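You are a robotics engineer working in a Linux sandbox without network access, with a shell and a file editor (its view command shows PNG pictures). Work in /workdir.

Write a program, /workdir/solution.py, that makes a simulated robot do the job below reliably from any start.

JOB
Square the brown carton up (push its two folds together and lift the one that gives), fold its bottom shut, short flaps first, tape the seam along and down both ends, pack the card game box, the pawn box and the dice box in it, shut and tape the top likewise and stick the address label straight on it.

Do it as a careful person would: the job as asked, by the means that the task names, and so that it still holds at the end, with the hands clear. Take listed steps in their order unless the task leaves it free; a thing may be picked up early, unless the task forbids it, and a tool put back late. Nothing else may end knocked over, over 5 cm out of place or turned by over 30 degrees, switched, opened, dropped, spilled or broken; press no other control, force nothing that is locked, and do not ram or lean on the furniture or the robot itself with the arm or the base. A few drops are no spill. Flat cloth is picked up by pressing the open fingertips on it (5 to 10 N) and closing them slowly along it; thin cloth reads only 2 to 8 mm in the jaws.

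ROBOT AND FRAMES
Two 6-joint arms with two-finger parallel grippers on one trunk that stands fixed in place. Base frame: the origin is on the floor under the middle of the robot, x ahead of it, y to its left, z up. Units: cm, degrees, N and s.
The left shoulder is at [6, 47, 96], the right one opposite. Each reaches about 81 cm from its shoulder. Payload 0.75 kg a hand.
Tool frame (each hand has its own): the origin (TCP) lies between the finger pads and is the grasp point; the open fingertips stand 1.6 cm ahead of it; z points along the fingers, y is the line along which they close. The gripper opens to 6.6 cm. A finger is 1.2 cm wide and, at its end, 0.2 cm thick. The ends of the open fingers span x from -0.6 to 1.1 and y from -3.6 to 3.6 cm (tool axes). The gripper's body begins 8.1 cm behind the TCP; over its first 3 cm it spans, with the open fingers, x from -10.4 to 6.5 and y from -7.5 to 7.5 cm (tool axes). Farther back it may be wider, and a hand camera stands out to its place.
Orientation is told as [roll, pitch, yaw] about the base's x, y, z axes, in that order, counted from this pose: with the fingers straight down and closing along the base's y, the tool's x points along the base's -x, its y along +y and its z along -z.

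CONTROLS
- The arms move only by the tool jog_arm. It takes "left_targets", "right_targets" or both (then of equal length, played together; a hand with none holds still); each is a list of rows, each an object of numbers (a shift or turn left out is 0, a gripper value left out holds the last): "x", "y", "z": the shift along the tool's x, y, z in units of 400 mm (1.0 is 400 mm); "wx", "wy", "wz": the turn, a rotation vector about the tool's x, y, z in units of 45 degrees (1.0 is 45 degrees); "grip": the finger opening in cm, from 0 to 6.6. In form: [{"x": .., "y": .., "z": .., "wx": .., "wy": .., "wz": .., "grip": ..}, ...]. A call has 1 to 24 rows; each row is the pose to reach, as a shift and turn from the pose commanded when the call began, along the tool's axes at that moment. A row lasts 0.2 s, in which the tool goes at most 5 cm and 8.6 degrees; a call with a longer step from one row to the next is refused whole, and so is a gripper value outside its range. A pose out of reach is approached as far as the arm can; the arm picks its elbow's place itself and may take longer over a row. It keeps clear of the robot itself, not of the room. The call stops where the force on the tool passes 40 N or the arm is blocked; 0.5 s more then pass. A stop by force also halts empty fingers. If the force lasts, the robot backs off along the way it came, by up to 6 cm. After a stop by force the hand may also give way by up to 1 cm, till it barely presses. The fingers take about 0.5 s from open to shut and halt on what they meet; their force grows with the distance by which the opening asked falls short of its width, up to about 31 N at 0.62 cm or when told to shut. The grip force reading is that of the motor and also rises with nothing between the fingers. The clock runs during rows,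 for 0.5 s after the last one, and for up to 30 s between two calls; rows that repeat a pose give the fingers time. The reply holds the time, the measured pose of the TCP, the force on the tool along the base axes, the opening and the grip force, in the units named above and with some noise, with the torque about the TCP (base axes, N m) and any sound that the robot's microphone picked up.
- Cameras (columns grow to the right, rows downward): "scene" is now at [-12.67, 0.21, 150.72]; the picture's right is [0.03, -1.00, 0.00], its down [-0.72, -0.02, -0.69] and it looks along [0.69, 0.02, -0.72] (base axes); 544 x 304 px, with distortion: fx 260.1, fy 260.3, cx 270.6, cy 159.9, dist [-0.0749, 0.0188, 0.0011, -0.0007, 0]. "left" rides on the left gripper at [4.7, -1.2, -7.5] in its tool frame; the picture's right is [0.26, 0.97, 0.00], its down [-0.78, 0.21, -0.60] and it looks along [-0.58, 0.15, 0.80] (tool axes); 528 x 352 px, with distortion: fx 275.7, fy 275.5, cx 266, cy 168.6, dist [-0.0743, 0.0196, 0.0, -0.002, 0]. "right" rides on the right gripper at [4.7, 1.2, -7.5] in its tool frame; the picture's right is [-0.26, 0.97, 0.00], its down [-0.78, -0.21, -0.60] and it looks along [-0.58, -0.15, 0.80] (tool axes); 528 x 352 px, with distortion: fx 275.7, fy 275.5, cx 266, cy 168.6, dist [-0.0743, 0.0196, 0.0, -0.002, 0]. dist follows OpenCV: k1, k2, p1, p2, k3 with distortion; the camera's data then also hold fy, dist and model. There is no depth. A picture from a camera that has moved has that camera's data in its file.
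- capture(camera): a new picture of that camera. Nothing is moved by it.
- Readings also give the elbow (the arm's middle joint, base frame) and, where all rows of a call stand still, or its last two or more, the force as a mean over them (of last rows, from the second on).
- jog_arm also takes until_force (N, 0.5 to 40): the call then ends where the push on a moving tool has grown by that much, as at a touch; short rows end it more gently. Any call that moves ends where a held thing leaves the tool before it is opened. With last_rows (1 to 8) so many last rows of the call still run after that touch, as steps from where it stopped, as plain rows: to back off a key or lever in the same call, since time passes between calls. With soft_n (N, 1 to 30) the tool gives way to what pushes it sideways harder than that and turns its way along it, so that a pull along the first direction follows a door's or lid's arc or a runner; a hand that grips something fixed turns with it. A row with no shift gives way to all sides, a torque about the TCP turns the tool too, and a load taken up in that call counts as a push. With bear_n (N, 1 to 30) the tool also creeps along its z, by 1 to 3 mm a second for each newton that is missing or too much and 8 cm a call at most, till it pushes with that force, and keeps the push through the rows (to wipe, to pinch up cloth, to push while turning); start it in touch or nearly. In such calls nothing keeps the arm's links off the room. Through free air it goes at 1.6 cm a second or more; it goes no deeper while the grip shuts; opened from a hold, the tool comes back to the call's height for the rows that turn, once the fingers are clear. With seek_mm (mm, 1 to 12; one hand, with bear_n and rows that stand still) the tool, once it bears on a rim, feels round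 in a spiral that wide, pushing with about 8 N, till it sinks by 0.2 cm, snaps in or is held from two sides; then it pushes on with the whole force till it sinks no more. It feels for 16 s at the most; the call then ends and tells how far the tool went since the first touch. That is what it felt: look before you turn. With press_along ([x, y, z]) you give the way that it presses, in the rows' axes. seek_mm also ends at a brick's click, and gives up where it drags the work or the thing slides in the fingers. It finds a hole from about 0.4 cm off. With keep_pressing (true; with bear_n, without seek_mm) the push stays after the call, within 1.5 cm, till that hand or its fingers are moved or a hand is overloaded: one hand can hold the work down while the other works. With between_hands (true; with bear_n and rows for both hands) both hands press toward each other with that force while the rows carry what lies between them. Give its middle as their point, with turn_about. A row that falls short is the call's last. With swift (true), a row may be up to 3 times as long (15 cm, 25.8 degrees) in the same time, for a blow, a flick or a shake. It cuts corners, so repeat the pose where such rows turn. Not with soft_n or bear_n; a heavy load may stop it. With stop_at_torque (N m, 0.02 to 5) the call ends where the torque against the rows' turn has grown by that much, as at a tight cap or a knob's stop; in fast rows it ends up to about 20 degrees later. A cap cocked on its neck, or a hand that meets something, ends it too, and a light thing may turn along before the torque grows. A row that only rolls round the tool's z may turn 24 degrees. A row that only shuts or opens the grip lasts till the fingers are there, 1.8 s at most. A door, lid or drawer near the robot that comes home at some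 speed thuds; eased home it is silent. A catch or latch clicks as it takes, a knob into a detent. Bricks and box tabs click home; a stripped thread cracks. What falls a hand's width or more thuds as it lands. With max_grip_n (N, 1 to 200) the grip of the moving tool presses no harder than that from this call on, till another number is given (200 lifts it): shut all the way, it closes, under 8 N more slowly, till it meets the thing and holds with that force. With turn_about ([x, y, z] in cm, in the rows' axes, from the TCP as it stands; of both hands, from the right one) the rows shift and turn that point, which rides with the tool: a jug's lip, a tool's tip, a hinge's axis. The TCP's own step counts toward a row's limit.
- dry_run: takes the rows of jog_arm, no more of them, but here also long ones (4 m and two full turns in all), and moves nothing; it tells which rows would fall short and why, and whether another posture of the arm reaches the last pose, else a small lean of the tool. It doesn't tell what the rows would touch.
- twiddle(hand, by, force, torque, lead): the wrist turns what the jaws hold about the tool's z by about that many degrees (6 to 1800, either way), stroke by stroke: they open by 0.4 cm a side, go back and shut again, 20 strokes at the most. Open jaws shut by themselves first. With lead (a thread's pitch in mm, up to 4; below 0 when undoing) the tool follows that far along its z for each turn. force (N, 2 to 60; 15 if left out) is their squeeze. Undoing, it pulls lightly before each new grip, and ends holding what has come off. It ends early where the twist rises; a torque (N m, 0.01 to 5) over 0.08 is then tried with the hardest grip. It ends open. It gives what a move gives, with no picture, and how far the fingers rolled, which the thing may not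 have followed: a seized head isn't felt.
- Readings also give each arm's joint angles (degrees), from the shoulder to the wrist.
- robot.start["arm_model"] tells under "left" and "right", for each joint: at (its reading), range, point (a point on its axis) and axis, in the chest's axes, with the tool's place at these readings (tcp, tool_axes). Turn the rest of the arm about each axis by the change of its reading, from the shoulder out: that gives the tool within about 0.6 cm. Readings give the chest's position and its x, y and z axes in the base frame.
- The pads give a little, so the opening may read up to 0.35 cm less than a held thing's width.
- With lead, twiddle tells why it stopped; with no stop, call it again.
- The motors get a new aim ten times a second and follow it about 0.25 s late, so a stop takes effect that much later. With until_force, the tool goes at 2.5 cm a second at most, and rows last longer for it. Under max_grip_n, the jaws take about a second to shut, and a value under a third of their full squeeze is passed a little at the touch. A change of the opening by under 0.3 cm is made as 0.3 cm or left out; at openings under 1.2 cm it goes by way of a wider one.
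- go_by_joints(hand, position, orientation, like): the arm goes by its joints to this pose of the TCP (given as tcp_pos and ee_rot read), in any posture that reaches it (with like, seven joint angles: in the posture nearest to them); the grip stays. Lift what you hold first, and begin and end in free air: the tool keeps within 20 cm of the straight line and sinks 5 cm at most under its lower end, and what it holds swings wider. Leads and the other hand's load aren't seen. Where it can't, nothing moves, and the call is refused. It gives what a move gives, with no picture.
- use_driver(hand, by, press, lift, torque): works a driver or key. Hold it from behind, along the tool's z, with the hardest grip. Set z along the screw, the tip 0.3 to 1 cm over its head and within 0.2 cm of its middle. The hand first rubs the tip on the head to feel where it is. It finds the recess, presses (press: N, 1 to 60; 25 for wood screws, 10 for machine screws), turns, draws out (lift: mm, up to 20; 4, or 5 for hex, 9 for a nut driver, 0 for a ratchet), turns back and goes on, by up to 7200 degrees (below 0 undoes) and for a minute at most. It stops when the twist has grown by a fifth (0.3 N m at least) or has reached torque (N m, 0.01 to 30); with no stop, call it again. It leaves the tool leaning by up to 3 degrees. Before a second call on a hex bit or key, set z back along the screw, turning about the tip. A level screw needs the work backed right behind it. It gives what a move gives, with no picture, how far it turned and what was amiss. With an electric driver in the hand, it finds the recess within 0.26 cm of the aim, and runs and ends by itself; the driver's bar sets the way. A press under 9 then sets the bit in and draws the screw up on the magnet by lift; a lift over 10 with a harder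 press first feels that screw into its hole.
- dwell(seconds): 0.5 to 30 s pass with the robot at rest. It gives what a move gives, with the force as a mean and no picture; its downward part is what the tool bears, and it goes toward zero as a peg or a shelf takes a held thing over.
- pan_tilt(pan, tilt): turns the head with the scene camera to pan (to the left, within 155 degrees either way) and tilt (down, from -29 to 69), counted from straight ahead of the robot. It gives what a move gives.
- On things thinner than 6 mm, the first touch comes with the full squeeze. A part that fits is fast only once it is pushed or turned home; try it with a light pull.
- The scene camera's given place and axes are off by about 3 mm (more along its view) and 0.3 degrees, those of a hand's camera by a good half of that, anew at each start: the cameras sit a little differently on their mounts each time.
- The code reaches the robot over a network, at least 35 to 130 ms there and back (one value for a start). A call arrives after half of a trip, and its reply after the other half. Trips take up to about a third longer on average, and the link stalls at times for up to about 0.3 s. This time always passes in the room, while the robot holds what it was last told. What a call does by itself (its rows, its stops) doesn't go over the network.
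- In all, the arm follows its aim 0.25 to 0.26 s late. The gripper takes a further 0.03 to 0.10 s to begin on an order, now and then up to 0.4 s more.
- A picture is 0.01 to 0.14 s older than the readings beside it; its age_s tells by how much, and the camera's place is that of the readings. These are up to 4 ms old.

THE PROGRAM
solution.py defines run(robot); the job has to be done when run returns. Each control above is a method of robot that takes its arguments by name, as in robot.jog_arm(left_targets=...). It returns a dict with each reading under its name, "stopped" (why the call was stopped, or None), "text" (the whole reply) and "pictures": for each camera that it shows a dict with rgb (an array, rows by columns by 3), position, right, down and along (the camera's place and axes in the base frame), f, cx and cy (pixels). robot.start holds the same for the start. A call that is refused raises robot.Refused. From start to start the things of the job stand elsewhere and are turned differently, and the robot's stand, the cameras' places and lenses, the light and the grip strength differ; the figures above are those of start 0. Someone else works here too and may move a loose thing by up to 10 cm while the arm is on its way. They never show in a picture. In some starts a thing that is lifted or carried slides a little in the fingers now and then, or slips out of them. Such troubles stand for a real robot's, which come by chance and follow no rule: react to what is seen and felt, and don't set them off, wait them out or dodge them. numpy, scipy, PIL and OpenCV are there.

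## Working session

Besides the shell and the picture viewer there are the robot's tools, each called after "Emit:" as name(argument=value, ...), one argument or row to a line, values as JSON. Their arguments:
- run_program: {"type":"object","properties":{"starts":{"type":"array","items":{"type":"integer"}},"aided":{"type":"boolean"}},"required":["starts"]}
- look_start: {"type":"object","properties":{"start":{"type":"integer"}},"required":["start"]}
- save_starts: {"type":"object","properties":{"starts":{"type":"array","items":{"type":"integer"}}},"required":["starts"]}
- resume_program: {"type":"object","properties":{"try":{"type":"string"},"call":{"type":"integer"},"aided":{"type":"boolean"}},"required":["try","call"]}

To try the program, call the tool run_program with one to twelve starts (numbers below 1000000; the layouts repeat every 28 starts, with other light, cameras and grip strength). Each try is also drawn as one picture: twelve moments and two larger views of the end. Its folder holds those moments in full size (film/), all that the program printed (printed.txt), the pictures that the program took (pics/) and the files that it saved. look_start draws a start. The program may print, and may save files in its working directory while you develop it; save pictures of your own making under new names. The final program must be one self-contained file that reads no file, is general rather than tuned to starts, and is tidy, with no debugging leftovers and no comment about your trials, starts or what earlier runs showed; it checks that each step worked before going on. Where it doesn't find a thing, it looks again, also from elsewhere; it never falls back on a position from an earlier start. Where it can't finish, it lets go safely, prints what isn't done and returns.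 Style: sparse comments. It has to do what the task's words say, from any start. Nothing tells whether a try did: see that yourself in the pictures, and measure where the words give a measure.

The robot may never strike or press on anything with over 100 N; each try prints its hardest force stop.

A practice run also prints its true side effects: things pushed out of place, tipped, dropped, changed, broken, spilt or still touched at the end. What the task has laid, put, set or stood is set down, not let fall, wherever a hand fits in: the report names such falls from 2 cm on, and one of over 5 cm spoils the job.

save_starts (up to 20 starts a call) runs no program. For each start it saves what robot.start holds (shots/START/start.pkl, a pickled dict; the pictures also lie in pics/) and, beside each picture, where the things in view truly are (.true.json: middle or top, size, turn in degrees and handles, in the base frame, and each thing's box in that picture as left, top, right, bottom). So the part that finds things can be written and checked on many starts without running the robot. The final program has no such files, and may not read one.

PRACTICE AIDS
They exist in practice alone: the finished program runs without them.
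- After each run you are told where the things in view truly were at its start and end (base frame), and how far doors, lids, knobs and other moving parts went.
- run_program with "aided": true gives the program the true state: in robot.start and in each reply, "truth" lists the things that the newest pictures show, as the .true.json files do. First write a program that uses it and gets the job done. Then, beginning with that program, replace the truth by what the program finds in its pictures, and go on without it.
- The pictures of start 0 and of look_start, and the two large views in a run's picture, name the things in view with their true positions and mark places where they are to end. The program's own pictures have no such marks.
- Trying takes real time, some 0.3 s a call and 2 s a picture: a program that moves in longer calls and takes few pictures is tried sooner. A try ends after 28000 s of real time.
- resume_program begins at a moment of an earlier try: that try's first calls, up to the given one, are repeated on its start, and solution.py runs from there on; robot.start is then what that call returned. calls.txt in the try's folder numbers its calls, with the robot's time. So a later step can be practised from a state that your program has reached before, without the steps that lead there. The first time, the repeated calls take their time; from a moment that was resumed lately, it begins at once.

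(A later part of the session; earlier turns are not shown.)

View /workdir/tmp/m.png

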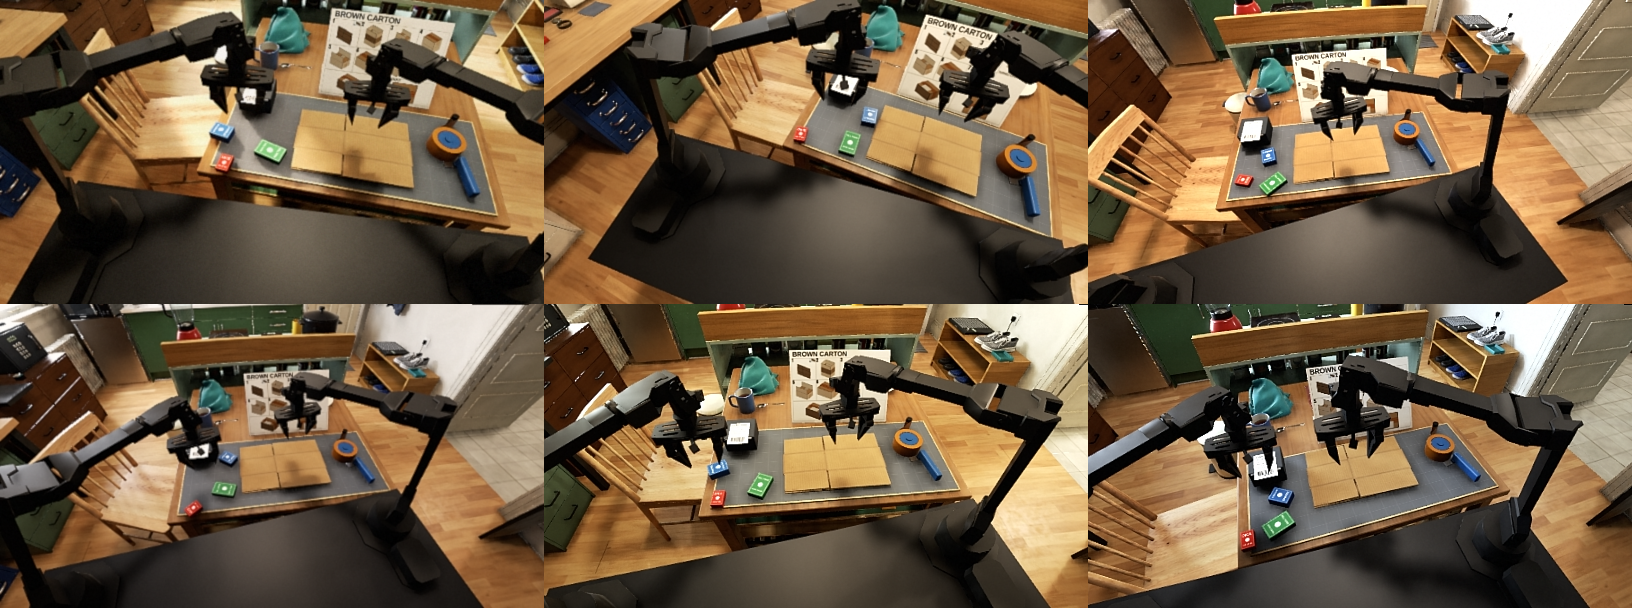

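```bash
cd /workdir; mkdir -p src; cat > src/base0.py <<'E'
import numpy as np, cv2, pickle
from scipy.spatial.transform import Rotation as Rot

R0 = np.diag([-1.0, 1.0, -1.0])
def rpy2R(r): return Rot.from_euler('xyz', r, degrees=True).as_matrix() @ R0
def R2rpy(R): return Rot.from_matrix(R @ R0).as_euler('xyz', degrees=True)
def unit(v):
    v = np.asarray(v, float); return v / np.linalg.norm(v)
def frame(z, y):
    z = unit(z); y = np.asarray(y, float); y = unit(y - z * (y @ z))
    return np.column_stack([np.cross(y, z), y, z])

class Bot:
    def __init__(s, robot):
        s.r = robot; s.last = robot.start
        s.cmd = {h: s.pose(h) for h in ('left', 'right')}
    def pose(s, h):
        return np.array(s.last[h + '_tcp_pos'], float), rpy2R(s.last[h + '_ee_rot'])
    def rows(s, h, p, R, n, grip=None):
        p0, Rc = s.cmd[h]
        d = Rc.T @ (np.asarray(p, float) - p0); w = Rot.from_matrix(Rc.T @ R).as_rotvec(degrees=True)
        out = []
        for i in range(1, n + 1):
            f = i / n
            r = dict(zip('xyz', map(float, d * f / 40))); r.update(zip(('wx', 'wy', 'wz'), map(float, w * f / 45)))
            if grip is not None: r['grip'] = grip
            out.append(r)
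        return out
    def move(s, h, p, R=None, grip=None, step=4.0, **kw):
        p0, Rc = s.cmd[h]
        R = Rc if R is None else R
        p = np.asarray(p, float)
        n = max(1, int(np.ceil(np.linalg.norm(p - p0) / step)), int(np.ceil(np.degrees(Rot.from_matrix(Rc.T @ R).magnitude()) / 8)))
        s.last = s.r.jog_arm(**{h + '_targets': s.rows(h, p, R, n, grip)}, **kw)
        s.cmd[h] = (p, R)
        return s.last
E
cat > src/e1.py <<'E'
def run(robot):
    b = Bot(robot)
    print([m for m in dir(robot) if not m.startswith('_')])
    r = b.move('left', [35, 25, 105], rpy2R([0, 0, 0]))
    print(r.keys()); print(r['text']); print({k: list(v.keys()) for k, v in r['pictures'].items()})
    r = b.move('right', [42, -22, 103], rpy2R([0, -35, 0]), grip=6.6)
    print(r['text'])
    r = robot.capture(camera='right'); print(r.keys(), r['text'])
    r = b.move('right', [52, -22, 98], rpy2R([0, -40, 0]))
    print(r['text'])
    r = robot.capture(camera='right')
    r = b.move('right', [42, -45, 98], rpy2R([0, 0, 0]))
    print(r['text'])
    r = robot.capture(camera='right')
    r = b.move('right', [48, -48, 90], rpy2R([0, 20, 0]))
    print(r['text'])
    r = robot.capture(camera='right')
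    r = b.move('right', [48, -40, 88], rpy2R([0, 0, -90]))
    print(r['text'])
    r = robot.capture(camera='right')
    r = b.move('left', [50, 17, 90], rpy2R([0, -10, 0]))
    print(r['text'])
    r = robot.capture(camera='left')
    r = robot.capture(camera='scene')
    print(r.get('truth'))
    r = robot.dry_run(left_targets=[{'x': -1.0}])
    print(r)
E
cat src/base0.py src/e1.py > solution.py
```

```text
(no output)
```

Emit:
run_program(
  starts=[0],
  aided=true,
)

```text
start 0: the program ran to its end; ended at 12 s after 15 calls; force stops 0; side effects: none; picture: runs/003_start0/film.png
truly, at the start (base frame, cm): card game box middle [38.0, 9.3, 77.0], turned -94.0 degrees; brown carton inside top [42.0, -8.8, 84.2], turned -97.0 degrees; pawn box middle [53.7, 5.5, 77.4], turned -16.0 degrees; dice box middle [33.9, 17.3, 76.9], turned -115.0 degrees; address label middle [60.5, 16.8, 83.4], turned -97.0 degrees; brown carton front bottom flap middle [37.4, -8.3, 76.1], turned to 0.0 degrees (shut 90.0, open 0.0); brown carton left bottom flap middle [38.1, -5.3, 76.7], turned to 0.0 degrees (shut 90.0, open 0.0); brown carton back bottom flap middle [35.6, -24.2, 77.0], turned to 0.0 degrees (shut 90.0, open 0.0); brown carton left wall middle [46.8, -6.3, 76.7], turned to 2.0 degrees (shut 90.0, open 0.0); brown carton back wall middle [44.6, -25.2, 77.0], turned to 178.0 degrees (shut 90.0, open 0.0); packing board middle [47.5, -17.5, 75.4], turned -97.0 degrees; label feeder middle [63.1, 16.5, 79.6], turned -97.0 degrees; brown carton left top flap middle [55.5, -7.3, 76.7], turned to 0.0 degrees (shut 90.0, open 0.0); brown carton front top flap middle [55.5, -10.4, 76.1], turned to 0.0 degrees (shut 90.0, open 0.0); brown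 carton back top flap middle [53.7, -26.2, 77.0], turned to 0.0 degrees (shut 90.0, open 0.0)
truly, at the end (base frame, cm): card game box middle [38.0, 9.3, 77.0], turned -94.0 degrees; brown carton inside top [42.0, -8.8, 84.2], turned -97.0 degrees; pawn box middle [53.7, 5.5, 77.4], turned -16.0 degrees; dice box middle [33.9, 17.3, 76.9], turned -115.0 degrees; address label middle [60.5, 16.8, 83.4], turned -97.0 degrees; blue tape gun middle [43.3, -48.8, 78.8], turned 3.0 degrees; label feeder middle [63.1, 16.5, 79.6], turned -97.0 degrees; brown carton back top flap middle [53.7, -26.2, 77.0], turned to 0.0 degrees (shut 90.0, open 0.0); brown carton back wall middle [44.6, -25.2, 77.0], turned to 178.0 degrees (shut 90.0, open 0.0); brown carton back bottom flap middle [35.6, -24.2, 77.0], turned to 0.0 degrees (shut 90.0, open 0.0); packing board middle [47.5, -17.5, 75.4], turned -97.0 degrees; brown carton left wall middle [46.8, -6.3, 76.7], turned to 2.0 degrees (shut 90.0, open 0.0); brown carton left top flap middle [55.5, -7.3, 76.7], turned to 0.0 degrees (shut 90.0, open 0.0); brown carton left bottom flap middle [38.1, -5.3, 76.7], turned to 0.0 degrees (shut 90.0, open 0.0); carton leaflet middle [77.8, -28.3, 88.3], turned -97.0 degrees; brown carton front top flap middle [55.5, -10.4, 76.1], turned to 0.0 degrees (shut 90.0, open 0.0)
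truly, parts that move: brown carton front bottom flap turns from 90 (shut) to 0 (open) degrees: 0 at the start, 0 to 0 on the way, 0 at the end; brown carton left bottom flap turns from 90 (shut) to 0 (open) degrees: 0 at the start, 0 to 0 on the way, 0 at the end; brown carton back bottom flap turns from 90 (shut) to 0 (open) degrees: 0 at the start, 0 to 0 on the way, 0 at the end; brown carton left wall turns from 90 (shut) to 0 (open) degrees: 2 at the start, 2 to 2 on the way, 2 at the end; brown carton back wall turns from 90 (shut) to 0 (open) degrees: 178 at the start, 178 to 178 on the way, 178 at the end; brown carton left top flap turns from 90 (shut) to 0 (open) degrees: 0 at the start, 0 to 0 on the way, 0 at the end; brown carton front top flap turns from 90 (shut) to 0 (open) degrees: 0 at the start, 0 to 0 on the way, 0 at the end; brown carton back top flap turns from 90 (shut) to 0 (open) degrees: 0 at the start, 0 to 0 on the way, 0 at the end
], 'size': [20.8, 14.8], 'yaw': -97.0}, {'name': 'pawn box', 'centre': [53.7, 5.5, 77.4], 'size': [5.2, 7.0, 3.0], 'yaw': -16.0, 'tilt': 0, 'foot_top_z': [75.9, 78.9]}, {'name': 'dice box', 'centre': [33.9, 17.3, 76.9], 'size': [4.0, 5.8, 2.0], 'yaw': -115.0, 'tilt': 0, 'foot_top_z': [75.9, 77.9]}, {'name': 'address label', 'centre': [60.5, 16.8, 83.4], 'size': [7.6, 11.4, 0.0], 'yaw': -97.0, 'tilt': 0, 'foot_top_z': [83.3, 83.5]}, {'name': 'blue tape gun', 'centre': [43.3, -48.8, 78.8], 'size': [30.7, 12.5, 5.8], 'yaw': 3.0, 'tilt': 0, 'foot_top_z': [75.9, 81.7], 'handles': [[34.1, -51.1, 78.8]]}, {'name': 'label feeder', 'centre': [63.1, 16.5, 79.6], 'size': [12.0, 11.8, 7.5], 'yaw': -97.0, 'tilt': 0, 'foot_top_z': [75.9, 83.4]}, {'name': 'brown carton back top flap', 'centre': [53.7, -26.2, 77.0], 'handles':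 [[56.9, -26.6, 77.0]], 'moves': 'turns', 'axis': [0.11, 0.99, 0.0], 'pivot': [49.7, -25.8, 77.0], 'now': 0.0, 'shut_open': [90.0, 0.0]}, {'name': 'brown carton back wall', 'centre': [44.6, -25.2, 77.0], 'moves': 'turns', 'axis': [-0.99, 0.11, 0.0], 'pivot': [43.4, -36.1, 76.8], 'now': 178.0, 'shut_open': [90.0, 0.0]}, {'name': 'brown carton back bottom flap', 'centre': [35.6, -24.2, 77.0], 'handles': [[31.9, -27.3, 77.0]], 'moves': 'turns', 'axis': [-0.11, -0.99, 0.0], 'pivot': [39.6, -24.6, 77.0], 'now': 0.0, 'shut_open': [90.0, 0.0]}, {'name': 'packing board', 'centre': [47.5, -17.5, 75.4], 'size': [88.0, 38.0, 0.9], 'yaw': -97.0, 'tilt': 0, 'foot_top_z': [75.0, 75.9]}, {'name': 'brown carton left wall', 'centre': [46.8, -6.3, 76.7], 'moves': 'turns', 'axis': [-0.99, 0.11, 0.0], 'pivot': [45.9, -14.3, 76.8], 'now': 2.0, 'shut_open': [90.0, 0.0]}, {'name': 'brown carton left top flap', 'centre': [55.5, -7.3, 76.7], 'handles': [[58.7, -7.7, 76.7]], 'moves': 'turns', 'axis': [0.11, 0.99, -0.03], 'pivot': [51.4, -6.9, 76.7], 'now': 0.0, 'shut_open': [90.0, 0.0]}, {'name': 'brown carton left bottom flap', 'centre': [38.1, -5.3, 76.7], 'handles': [[34.6, -7.5, 76.8]], 'moves': 'turns', 'axis': [-0.11, -0.99, 0.03], 'pivot': [42.1, -5.8, 76.7], 'now': 0.0, 'shut_open': [90.0, 0.0]}, {'name': 'carton leaflet', 'centre': [77.8, -28.3, 88.3], 'size': [42.0, 19.3, 26.5], 'yaw': -97.0, 'tilt': 0, 'foot_top_z': [75.0, 101.5]}, {'name': 'brown carton front top flap', 'centre': [55.5, -10.4, 76.1], 'handles': [[58.7, -10.7, 76.1]], 'moves': 'turns', 'axis': [-0.11, -0.99, 0.0], 'pivot': [51.5, -9.9, 76.1], 'now': 0.0, 'shut_open': [90.0, 0.0]}], 'pictures': {}}
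```

```bash
cd /workdir; ls runs/003_start0 runs/003_start0/pics runs/003_start0/film; cat runs/003_start0/calls.txt | cut -c1-200; head -c 3500 runs/003_start0/printed.txt; echo ......; grep -n "stopped\|fall\|short" runs/003_start0/printed.txt | cut -c1-400
```

```text
runs/003_start0:
calls.txt
film
film.png
pics
printed.txt
solution.py

runs/003_start0/film:
00_0s.png
01_0s.png
02_6s.png
03_6s.png
04_6s.png
05_12s.png
06_12s.png
07_12s.png
08_12s.png
09_12s.png
10_12s.png
11_12s.png

runs/003_start0/pics:
000_left.json
000_left.png
000_right.json
000_right.png
000_scene.json
000_scene.png
003_right.json
003_right.png
005_right.json
005_right.png
008_right.json
008_right.png
010_right.json
010_right.png
012_right.json
012_right.png
015_left.json
015_left.png
016_scene.json
016_scene.png
1 1.1 s jog_arm
2 2.7 s jog_arm
3 2.7 s capture
4 3.9 s jog_arm
5 3.9 s capture
6 5.9 s jog_arm
7 5.9 s capture
8 7.1 s jog_arm
9 7.2 s capture
10 10.1 s jog_arm
11 10.2 s capture
12 11.9 s jog_arm
13 11.9 s capture
14 12.0 s capture
15 12.0 s dry_run
['Refused', 'start']
dict_keys(['stopped', 'text', 'clock', 'left_tcp_pos', 'left_ee_rot', 'left_ft_force', 'left_torque', 'left_gripper_width', 'left_gripper_force', 'left_joint angles', 'left_elbow', 'right_tcp_pos', 'right_ee_rot', 'right_ft_force', 'right_torque', 'right_gripper_width', 'right_gripper_force', 'right_joint angles', 'right_elbow', "left joints allow a turn about the tool's z of", 'chest position', 'chest axes', 'head pan, tilt', 'truth', 'pictures'])
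clock: 1.1
left_tcp_pos: [35.05, 24.65, 104.56]
left_ee_rot: [-0.1, 0.3, 0.2]
left_ft_force: [4.4, -3.7, 2.3]
left_torque: [0.12, 0.02, 0.01]
left_gripper_width: 6.59
left_gripper_force: 0.1
left_joint angles: [37.4, 1.5, 0.0, 90.9, 0.2, 87.8, 37.6]
left_elbow: [11.4, 42.91, 125.81]
right_tcp_pos: [26.29, -11.93, 106.8]
right_ee_rot: [-0.8, 0.4, 0.2]
right_ft_force: [-0.5, 0.7, 0.2]
right_torque: [-0.05, 0.0, -0.02]
right_gripper_width: 6.59
right_gripper_force: 0.0
right_joint angles: [60.0, 9.7, 0.0, 76.1, 0.0, 95.1, 59.7]
right_elbow: [11.5, -37.51, 124.61]
left joints allow a turn about the tool's z of: [210.0, -130.0]
chest position: [0.0, -0.0, 96.01]
chest axes: [[1.0, 0.0, 0.0], [0.0, 1.0, 0.0], [0.0, 0.0, 1.0]]
head pan, tilt: [1.5, 46.3]
{}
clock: 2.7
left_tcp_pos: [35.02, 24.67, 104.52]
left_ee_rot: [0.0, 0.3, 0.2]
left_ft_force: [4.8, -3.3, 1.2]
left_torque: [0.04, 0.05, 0.0]
left_gripper_width: 6.59
left_gripper_force: 0.0
left_joint angles: [37.4, 1.5, 0.0, 91.0, 0.2, 87.8, 37.6]
left_elbow: [11.4, 42.91, 125.81]
right_tcp_pos: [41.79, -21.74, 102.31]
right_ee_rot: [-0.2, -33.9, -0.2]
right_ft_force: [3.0, 4.0, 0.3]
right_torque: [-0.03, 0.09, -0.09]
right_gripper_width: 6.59
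right_gripper_force: 0.1
right_joint angles: [45.8, 0.5, 0.0, 103.0, -29.3, 55.4, 58.4]
right_elbow: [10.29, -42.48, 125.9]
right joints allow a turn about the tool's z of: [110.0, -230.0]
chest position: [0.0, -0.0, 96.01]
chest axes: [[1.0, 0.0, 0.0], [0.0, 1.0, 0.0], [0.0, 0.0, 1.0]]
head pan, tilt: [1.5, 46.3]
dict_keys(['stopped', 'text', 'taken', 'truth', 'pictures']) taken
clock: 3.9
left_tcp_pos: [35.02, 24.67, 104.52]
left_ee_rot: [0.0, 0.3, 0.2]
left_ft_force: [3.2, -2.4, 0.9]
left_torque: [0.09, 0.05, -0.02]
left_gripper_width: 6.59
left_gripper_force: 0.0
left_joint angles: [37.4, 1.5, 0.0, 91.0, 0.2, 87.8, 37.6]
left_elbow: [11.4, 42.91, 125.81]
right_tcp_pos: [51.64, -22.27, 97.9]
right_ee_rot: [0.4, -39.2, -0.5]
right_ft_force: [-3.8, -2.4, -0.2]
right_torque: [-0.07, 0.09, -0.1]
right_gripper_width: 6.59
right_gripper_force: 0.1
right_joint angles: [36.8, 14.0, 0.0, 96.0, -34.1, 42.1, 57.1]
right_elbow: [16.49, -39.19, 123.71]
right joints allow a turn about the tool's z of: [110.0, -230.0]
chest position: [0.0, -0.0, 96.01]
chest axes: [[1.0, 0.0, 0.0], [0.0, 1.0, 0.0], [0.0, 0.0, 1.0]]
head pan, tilt: [1.5, 46.3]
clock: 5.9
left_tcp_pos: [35.02, 24.67, 104.52]
left_ee_rot: [0.0, 0.3, 0.2]
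left_ft_force: [3.7, -2.9, 2.0]
left_torque: [0.07, 0.04, 0.01]
left_gripper_width: 6.59
left_gripper_force: 0.1
left_joint angles: [37.4, 1.5, 0.0, 91.0, 0.2, 87.8, 37.6]
left_elbow: [11.4, 42.91, 125.81]
right_tcp_pos: [41.92, -44.7, 97.21]
right_ee_rot: [0.8, 1.0, -0.2]
right_ft_force: [-0.2, -0.3, -1.7]
right_torque: [-0.03, -0.07, -0.02]
right_gripper_width: 6.59
right_gripper_force: 0.1
right_joint angles: [3.2, 3.1, 0.0, 103.3, 0.8, 74.6, 3.1]
right_elbow: [13.51, -46.6, 125.6]
right joints allow a turn about the tool's z of: [170.0, -170.0]
chest position: [0.0, -0.0, 96.01]
c......
2:dict_keys(['stopped', 'text', 'clock', 'left_tcp_pos', 'left_ee_rot', 'left_ft_force', 'left_torque', 'left_gripper_width', 'left_gripper_force', 'left_joint angles', 'left_elbow', 'right_tcp_pos', 'right_ee_rot', 'right_ft_force', 'right_torque', 'right_gripper_width', 'right_gripper_force', 'right_joint angles', 'right_elbow', "left joints allow a turn about the tool's z of", 'chest position',
46:dict_keys(['stopped', 'text', 'taken', 'truth', 'pictures']) taken
153:{'stopped': None, 'text': 'left hand would fall short: row 1 (row 1: the arm is stretched; short by 30.4 cm and 0.0 degrees; no clear posture reaches the last pose from here)', 'left hand would fall short': 'row 1 (row 1: the arm is stretched; short by 30.4 cm and 0.0 degrees; no clear posture reaches the last pose from here)', 'truth': [{'name': 'card game box', 'centre': [38.0, 9.3, 77.0], '
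```

View /workdir/runs/003_start0/film.png

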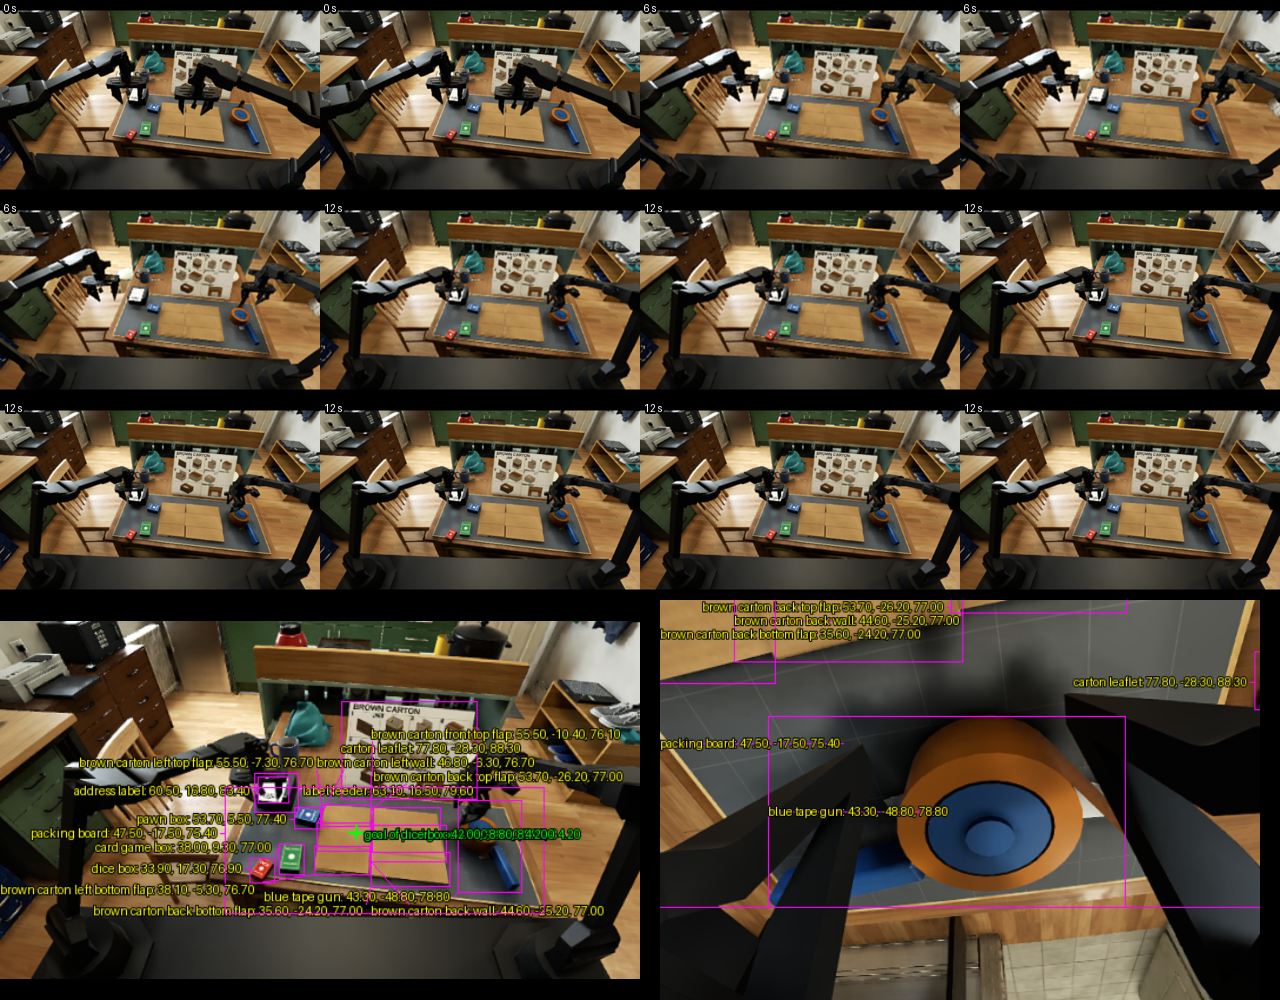

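```bash
cd /workdir; cat > mont.py <<'E'
#!/usr/bin/env python3
"""mont.py out.png cols scale files...   (hand pictures are turned by 180 degrees)"""
import sys,cv2,numpy as np,os
out,cols,sc=sys.argv[1],int(sys.argv[2]),float(sys.argv[3])
ims=[]
for f in sys.argv[4:]:
    crop=None
    if ':' in f: f,c=f.split(':'); crop=list(map(int,c.split(',')))
    im=cv2.imread(f)
    b=os.path.basename(f)
    if ('left' in b or 'right' in b) and '/pics/' in f: im=im[::-1,::-1]
    if crop: im=im[crop[1]:crop[3],crop[0]:crop[2]]
    im=cv2.resize(im,None,fx=sc,fy=sc,interpolation=cv2.INTER_CUBIC if sc>1 else cv2.INTER_AREA)
    cv2.putText(im,b[:-4],(3,14),0,0.5,(0,255,255),1)
    ims.append(im)
H=max(i.shape[0] for i in ims);W=max(i.shape[1] for i in ims)
rows=(len(ims)+cols-1)//cols
o=np.zeros((rows*H,cols*W,3),np.uint8)
for k,i in enumerate(ims): o[k//cols*H:k//cols*H+i.shape[0],k%cols*W:k%cols*W+i.shape[1]]=i
cv2.imwrite(out,o)
E
P=runs/003_start0/pics; python3 mont.py tmp/m.png 2 1.5 $P/003_right.png $P/005_right.png $P/008_right.png $P/010_right.png $P/012_right.png $P/015_left.png
```

```text
(no output)
```

View /workdir/tmp/m.png

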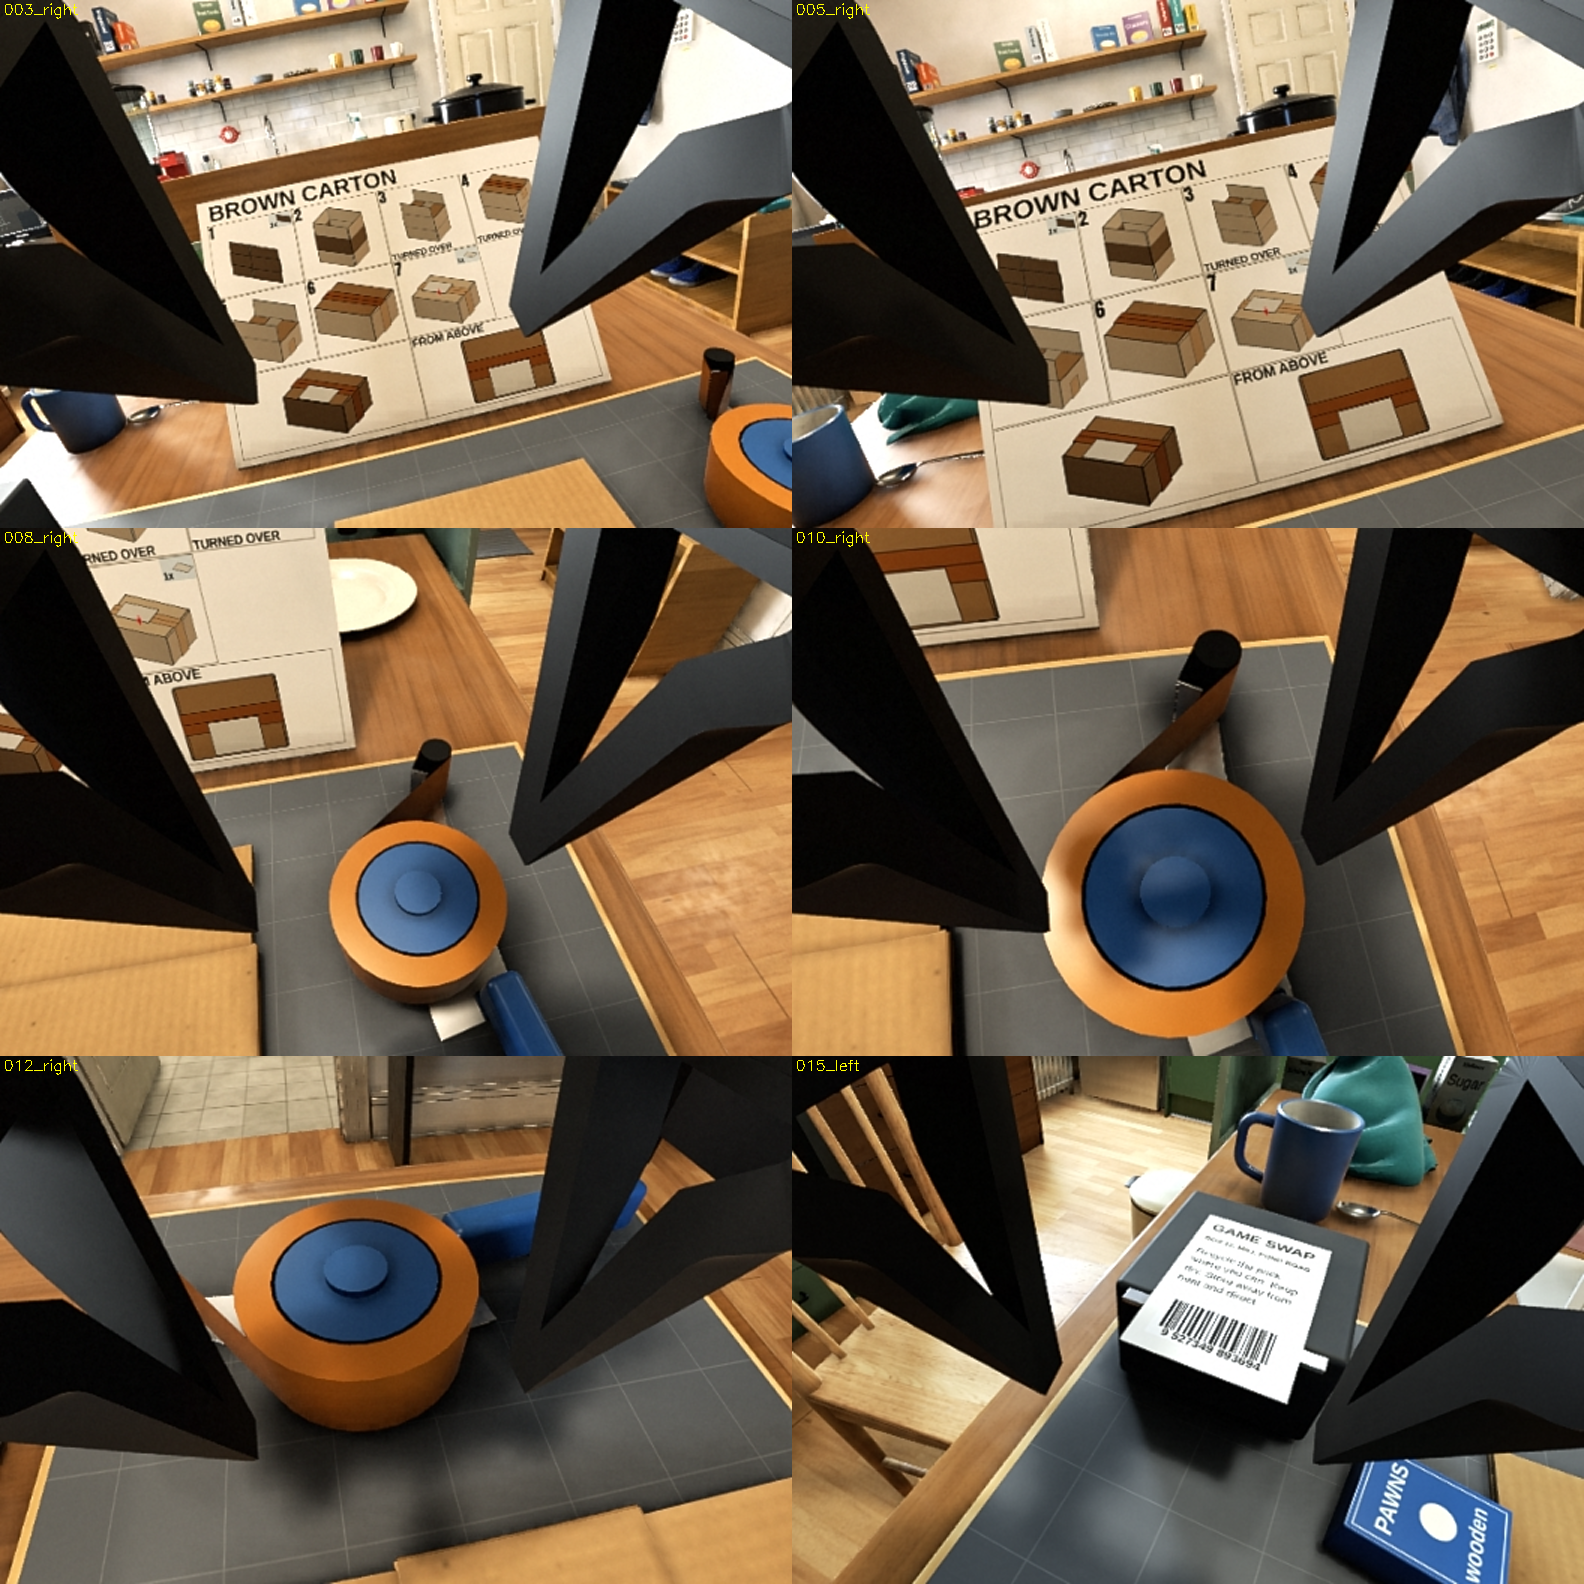

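```bash
cd /workdir; cat > src/kin.py <<'E'
import numpy as np, cv2, pickle
from scipy.spatial.transform import Rotation as Rot

R0 = np.diag([-1.0, 1.0, -1.0])
X, Y, Z = np.eye(3)
def rpy2R(r): return Rot.from_euler('xyz', r, degrees=True).as_matrix() @ R0
def R2rpy(R): return Rot.from_matrix(R @ R0).as_euler('xyz', degrees=True)
def unit(v):
    v = np.asarray(v, float); return v / np.linalg.norm(v)
def rot(axis, deg): return cv2.Rodrigues(unit(axis) * np.radians(deg))[0]
def rotvec(R): return Rot.from_matrix(R).as_rotvec(degrees=True)
def frame(z, y):
    z = unit(z); y = np.asarray(y, float); y = unit(y - z * (y @ z))
    return np.column_stack([np.cross(y, z), y, z])
def V(*a): return np.array(a, float)

class Kin:
    def __init__(s, start, h):
        m = start['arm_model'][h]; k = [0, 1, 3, 4, 5, 6]
        c = np.array(start['chest position'], float)
        s.q0 = np.array(m['at'])[k]; s.rng = np.array(m['range'])[k]
        s.pt = np.array(m['point'])[k] + c; s.ax = np.array([unit(m['axis'][i]) for i in k])
        s.tcp = np.array(m['tcp']) + c
        s.R = Rot.from_matrix(np.array(m['tool_axes']).T).as_matrix()
    def fk(s, q):
        R, t = np.eye(3), np.zeros(3); pts, axs = [], []
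        for i in range(6):
            pts.append(R @ s.pt[i] + t); axs.append(R @ s.ax[i])
            Ri = cv2.Rodrigues(s.ax[i] * np.radians(q[i] - s.q0[i]))[0]
            t = t + R @ (s.pt[i] - Ri @ s.pt[i]); R = R @ Ri
        return R @ s.tcp + t, R @ s.R, np.array(pts), np.array(axs)
    def ik(s, p, R, q, n=40):
        q = np.array(q, float)
        for _ in range(n):
            pp, RR, pts, axs = s.fk(q)
            e = np.r_[p - pp, 20 * cv2.Rodrigues(R @ RR.T)[0].ravel()]
            if np.linalg.norm(e) < 0.02: break
            J = np.vstack([np.cross(axs, pp - pts).T, 20 * axs.T])
            dq = np.degrees(J.T @ np.linalg.solve(J @ J.T + 0.5 * np.eye(6), e))
            q = np.clip(q + dq / max(1, np.abs(dq).max() / 20), s.rng[:, 0], s.rng[:, 1])
        return q, np.linalg.norm(e)

class Bot:
    def __init__(s, robot):
        s.r = robot; s.last = robot.start
        s.cmd = {h: s.pose(h) for h in ('left', 'right')}
        s.kin = {h: Kin(robot.start, h) for h in ('left', 'right')} if 'arm_model' in robot.start else None
    def pose(s, h):
        return np.array(s.last[h + '_tcp_pos'], float), rpy2R(s.last[h + '_ee_rot'])
    def q(s, h): return np.array(s.last[h + '_joint angles'])[[0, 1, 3, 4, 5, 6]]
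    def row(s, h, p, R, grip=None):
        p0, Rc = s.cmd[h]
        d = Rc.T @ (np.asarray(p, float) - p0); w = rotvec(Rc.T @ R)
        r = dict(zip('xyz', map(float, d / 40))); r.update(zip(('wx', 'wy', 'wz'), map(float, w / 45)))
        if grip is not None: r['grip'] = float(grip)
        return r
    def path(s, paths, step=4.0, turn=8.0, grip={}, **kw):
        """paths: hand -> list of (p, R), equally long"""
        n = len(next(iter(paths.values()))); fine = {h: [] for h in paths}; cur = dict(s.cmd)
        for i in range(n):
            k = 1
            for h in paths:
                p, R = paths[h][i]; R = cur[h][1] if R is None else R
                k = max(k, int(np.ceil(np.linalg.norm(p - cur[h][0]) / step)), int(np.ceil(np.linalg.norm(rotvec(cur[h][1].T @ R)) / turn)))
            for h in paths:
                p, R = paths[h][i]; R = cur[h][1] if R is None else R; p = np.asarray(p, float)
                w = rotvec(cur[h][1].T @ R)
                for j in range(1, k + 1):
                    fine[h].append((cur[h][0] + (p - cur[h][0]) * j / k, cur[h][1] @ Rot.from_rotvec(w * j / k, degrees=True).as_matrix()))
                cur[h] = (p, R)
        m = len(next(iter(fine.values())))
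        for a in range(0, m, 24):
            args = {h + '_targets': [s.row(h, p, R, grip.get(h)) for p, R in fine[h][a:a + 24]] for h in paths}
            s.last = s.r.jog_arm(**args, **kw)
            for h in paths: s.cmd[h] = fine[h][a:a + 24][-1]
            if s.last['stopped']:
                print('STOP', s.last['stopped'])
                for h in paths: s.cmd[h] = s.pose(h)
                break
        return s.last
    def move(s, h, p, R=None, grip=None, **kw):
        return s.path({h: [(np.asarray(p, float), R)]}, grip={h: grip}, **kw)
    def show(s, tag=''):
        for h in ('left', 'right'):
            p, R = s.pose(h)
            print(tag, h, p, 'err', np.round(p - s.cmd[h][0], 2), np.round(rotvec(R @ s.cmd[h][1].T), 1), 'F', s.last[h + '_ft_force'], 'w', s.last[h + '_gripper_width'], 'q', s.q(h))
E
cat > src/e1.py <<'E'
def campose(h, c, target, ydir):
    sg = -1 if h == 'left' else 1
    al = unit([-0.58, -0.15 * sg, 0.80]); A = frame(al, [0, 1, 0]); B = frame(np.array(target) - c, ydir)
    R = B @ A.T
    return np.array(c, float) - R @ V(4.7, 1.2 * sg, -7.5), R
def run(robot):
    b = Bot(robot)
    b.move('left', [35, 25, 105], rpy2R([0, 0, 0]))
    def look(h, c, t, y):
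        p, R = campose(h, V(*c), V(*t), y)
        b.move(h, p, R); b.show(); robot.capture(camera=h)
    look('right', [58, -26, 101], [77, -28, 90], Y)
    look('right', [58, -28, 93], [73, -30, 82], Y)
    look('right', [45, -35, 100], [55, -48, 79], [1, 1, 0])
    look('right', [54, -35, 88], [55, -48, 79], [1, 0, 0])
    look('right', [55, -44, 96], [55, -48, 79], [1, 0, 0])
    look('right', [42, -44, 105], [42, -48, 79], [1, 0, 0])
    look('right', [36, -34, 90], [36, -50, 79], [1, 0, 0])
    b.move('right', [40, -50, 100], rpy2R([0, 0, 0]))
    look('right', [50, -60, 98], [55, -48, 79], [-1, 0.3, 0])
    look('right', [55, -62, 88], [56, -48, 79], [-1, 0, 0])
    look('left', [40, 18, 88], [58, 17, 82], Y)
    look('left', [52, 32, 90], [58, 17, 82], X)
E
cat src/kin.py src/e1.py > solution.py
```

```text
(no output)
```

Emit:
run_program(
  starts=[0],
)

```text
start 0: the program ran to its end; ended at 25 s after 24 calls; force stops 0; side effects: swap gun is still touched; picture: runs/004_start0/film.png
truly, at the start (base frame, cm): card game box middle [38.0, 9.3, 77.0], turned -94.0 degrees; brown carton inside top [42.0, -8.8, 84.2], turned -97.0 degrees; pawn box middle [53.7, 5.5, 77.4], turned -16.0 degrees; dice box middle [33.9, 17.3, 76.9], turned -115.0 degrees; address label middle [60.5, 16.8, 83.4], turned -97.0 degrees; brown carton front bottom flap middle [37.4, -8.3, 76.1], turned to 0.0 degrees (shut 90.0, open 0.0); brown carton left bottom flap middle [38.1, -5.3, 76.7], turned to 0.0 degrees (shut 90.0, open 0.0); brown carton back bottom flap middle [35.6, -24.2, 77.0], turned to 0.0 degrees (shut 90.0, open 0.0); brown carton left wall middle [46.8, -6.3, 76.7], turned to 2.0 degrees (shut 90.0, open 0.0); brown carton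 back wall middle [44.6, -25.2, 77.0], turned to 178.0 degrees (shut 90.0, open 0.0); packing board middle [47.5, -17.5, 75.4], turned -97.0 degrees; label feeder middle [63.1, 16.5, 79.6], turned -97.0 degrees; brown carton left top flap middle [55.5, -7.3, 76.7], turned to 0.0 degrees (shut 90.0, open 0.0); brown carton front top flap middle [55.5, -10.4, 76.1], turned to 0.0 degrees (shut 90.0, open 0.0); brown carton back top flap middle [53.7, -26.2, 77.0], turned to 0.0 degrees (shut 90.0, open 0.0)
truly, at the end (base frame, cm): card game box middle [38.0, 9.3, 77.0], turned -94.0 degrees; brown carton inside top [42.0, -8.8, 84.2], turned -97.0 degrees; pawn box middle [53.7, 5.5, 77.4], turned -16.0 degrees; dice box middle [33.9, 17.3, 76.9], turned -115.0 degrees; address label middle [60.5, 16.8, 83.4], turned -97.0 degrees; blue tape gun middle [43.3, -48.8, 78.8], turned 4.0 degrees; label feeder middle [63.1, 16.5, 79.6], turned -97.0 degrees; brown carton right top flap middle [53.0, -29.2, 76.4], turned to -0.0 degrees (shut 90.0, open 0.0); brown carton back top flap middle [53.7, -26.2, 77.0], turned to 0.0 degrees (shut 90.0, open 0.0); brown carton back wall middle [44.6, -25.2, 77.0], turned to 178.0 degrees (shut 90.0, open 0.0); mug middle [86.1, 16.2, 79.8], turned 82.0 degrees; brown carton left top flap middle [55.5, -7.3, 76.7], turned to 0.0 degrees (shut 90.0, open 0.0); brown carton left wall middle [46.8, -6.3, 76.7], turned to 2.0 degrees (shut 90.0, open 0.0); carton leaflet middle [77.8, -28.3, 88.3], turned -97.0 degrees; brown carton left bottom flap middle [38.1, -5.3, 76.7], turned to 0.0 degrees (shut 90.0, open 0.0); brown carton back bottom flap middle [35.6, -24.2, 77.0], turned to 0.0 degrees (shut 90.0, open 0.0)
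truly, parts that move: brown carton front bottom flap turns from 90 (shut) to 0 (open) degrees: 0 at the start, 0 to 0 on the way, 0 at the end; brown carton left bottom flap turns from 90 (shut) to 0 (open) degrees: 0 at the start, 0 to 0 on the way, 0 at the end; brown carton back bottom flap turns from 90 (shut) to 0 (open) degrees: 0 at the start, 0 to 0 on the way, 0 at the end; brown carton left wall turns from 90 (shut) to 0 (open) degrees: 2 at the start, 2 to 2 on the way, 2 at the end; brown carton back wall turns from 90 (shut) to 0 (open) degrees: 178 at the start, 178 to 178 on the way, 178 at the end; brown carton left top flap turns from 90 (shut) to 0 (open) degrees: 0 at the start, 0 to 0 on the way, 0 at the end; brown carton front top flap turns from 90 (shut) to 0 (open) degrees: 0 at the start, 0 to 0 on the way, 0 at the end; brown carton back top flap turns from 90 (shut) to 0 (open) degrees: 0 at the start, 0 to 0 on the way, 0 at the end
.04 0.38 0.27] [ 0.7 -0.2  0.1] F [-0.4, 0.3, 1.7] w 6.59 q [18.5 47.3 53.2 -3.4 61.7 17.8]
 left [ 35.02  24.67 104.52] err [ 0.02 -0.33 -0.48] [-0.   0.3  0.2] F [3.7, -2.8, 2.0] w 6.59 q [37.4  1.5 91.   0.2 87.8 37.6]
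 right [ 48.18 -38.47  91.69] err [ 0.07  0.45 -0.91] [0.5 1.  0.2] F [4.2, 0.5, -1.1] w 6.59 q [10.9 16.7 95.7  1.3 64.9 52.7]
 left [ 35.02  24.67 104.52] err [ 0.02 -0.33 -0.48] [-0.   0.3  0.2] F [4.4, -4.4, 1.7] w 6.59 q [37.4  1.5 91.   0.2 87.8 37.6]
 right [ 54.44 -41.56  82.45] err [-0.26  0.4  -0.  ] [ 1.   0.5 -0. ] F [-5.4, -2.1, 1.0] w 6.59 q [ 14.2  33.5  89.8 -24.1  54.  109.1]
 left [ 35.02  24.67 104.52] err [ 0.02 -0.33 -0.48] [-0.   0.3  0.2] F [4.1, -3.2, 1.3] w 6.59 q [37.4  1.5 91.   0.2 87.8 37.6]
 right [ 54.85 -45.18  86.53] err [-0.29  0.28 -0.66] [0.4 0.9 0.1] F [-3.1, 0.1, 0.1] w 6.59 q [-7.4 30.9 86.8 27.5 61.8 65.9]
 left [ 35.02  24.67 104.52] err [ 0.02 -0.33 -0.48] [-0.   0.3  0.2] F [3.3, -2.1, 1.4] w 6.59 q [37.4  1.5 91.   0.2 87.8 37.6]
 right [ 42.42 -44.79  95.44] err [ 0.28 -0.03 -0.66] [ 1.   0.7 -0.1] F [4.6, 0.0, -0.6] w 6.59 q [-12.    3.5 111.6  31.7  67.7  61.8]
 left [ 35.02  24.67 104.52] err [ 0.02 -0.33 -0.48] [-0.   0.3  0.2] F [3.9, -2.6, 2.1] w 6.59 q [37.4  1.5 91.   0.2 87.8 37.6]
 right [ 36.21 -40.45  84.7 ] err [0.07 0.55 0.24] [ 1.6 -0.4 -0.5] F [0.7, 1.4, 0.6] w 6.59 q [ 24.4   6.9 128.9 -26.1  47.9 127. ]
 left [ 35.02  24.67 104.52] err [ 0.02 -0.33 -0.48] [-0.   0.3  0.2] F [3.9, -3.0, 1.3] w 6.59 q [37.4  1.5 91.   0.2 87.8 37.6]
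 right [ 51.42 -55.25  90.04] err [-0.24  0.53 -0.26] [ 1.   0.3 -0.1] F [-6.8, 1.2, -0.1] w 6.59 q [-10.1  28.3  80.4  -0.5  76.2 -86.3]
 left [ 35.02  24.67 104.52] err [ 0.02 -0.33 -0.48] [-0.   0.3  0.2] F [4.9, -3.2, 1.0] w 6.59 q [37.4  1.5 91.   0.2 87.8 37.6]
 right [ 55.   -54.61  82.46] err [-0.4   0.22 -0.22] [ 0.8  0.5 -0.3] F [-5.5, 1.6, 0.7] w 6.59 q [ -16.6   44.8   69.1   20.1   78.  -116.4]
 left [48.25 17.2  85.06] err [ 0.   -0.19  0.44] [-0.8  0.   0.7] F [-0.4, -0.8, 1.2] w 6.59 q [ 40.6  24.7 106.1 -43.5  20.6  69. ]
 right [ 55.11 -54.53  82.45] err [-0.29  0.3  -0.23] [ 1.1  0.4 -0.3] F [-5.6, 1.1, 1.3] w 6.59 q [ -16.6   45.    68.9   20.4   78.1 -116.5]
 left [54.5  24.81 85.38] err [-0.33 -0.02 -0.12] [-0.8  0.5  0.5] F [-5.9, 2.1, 0.8] w 6.59 q [ 16.5  33.1  86.3  30.2  48.2 -82.5]
 right [ 55.11 -54.53  82.45] err [-0.29  0.3  -0.23] [ 1.1  0.4 -0.3] F [-5.6, 0.8, 1.0] w 6.59 q [ -16.6   45.    68.9   20.4   78.1 -116.5]
```

```bash
cd /workdir; P=runs/004_start0/pics; ls $P/*.png; F=$(ls $P/*.png | grep -v 000_); python3 mont.py tmp/m.png 3 1.1 $F
```

```text
runs/004_start0/pics/000_left.png
runs/004_start0/pics/000_right.png
runs/004_start0/pics/000_scene.png
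runs/004_start0/pics/003_right.png
runs/004_start0/pics/006_right.png
runs/004_start0/pics/008_right.png
runs/004_start0/pics/010_right.png
runs/004_start0/pics/013_right.png
runs/004_start0/pics/015_right.png
runs/004_start0/pics/017_right.png
runs/004_start0/pics/021_right.png
runs/004_start0/pics/023_right.png
runs/004_start0/pics/026_left.png
runs/004_start0/pics/028_left.png
```

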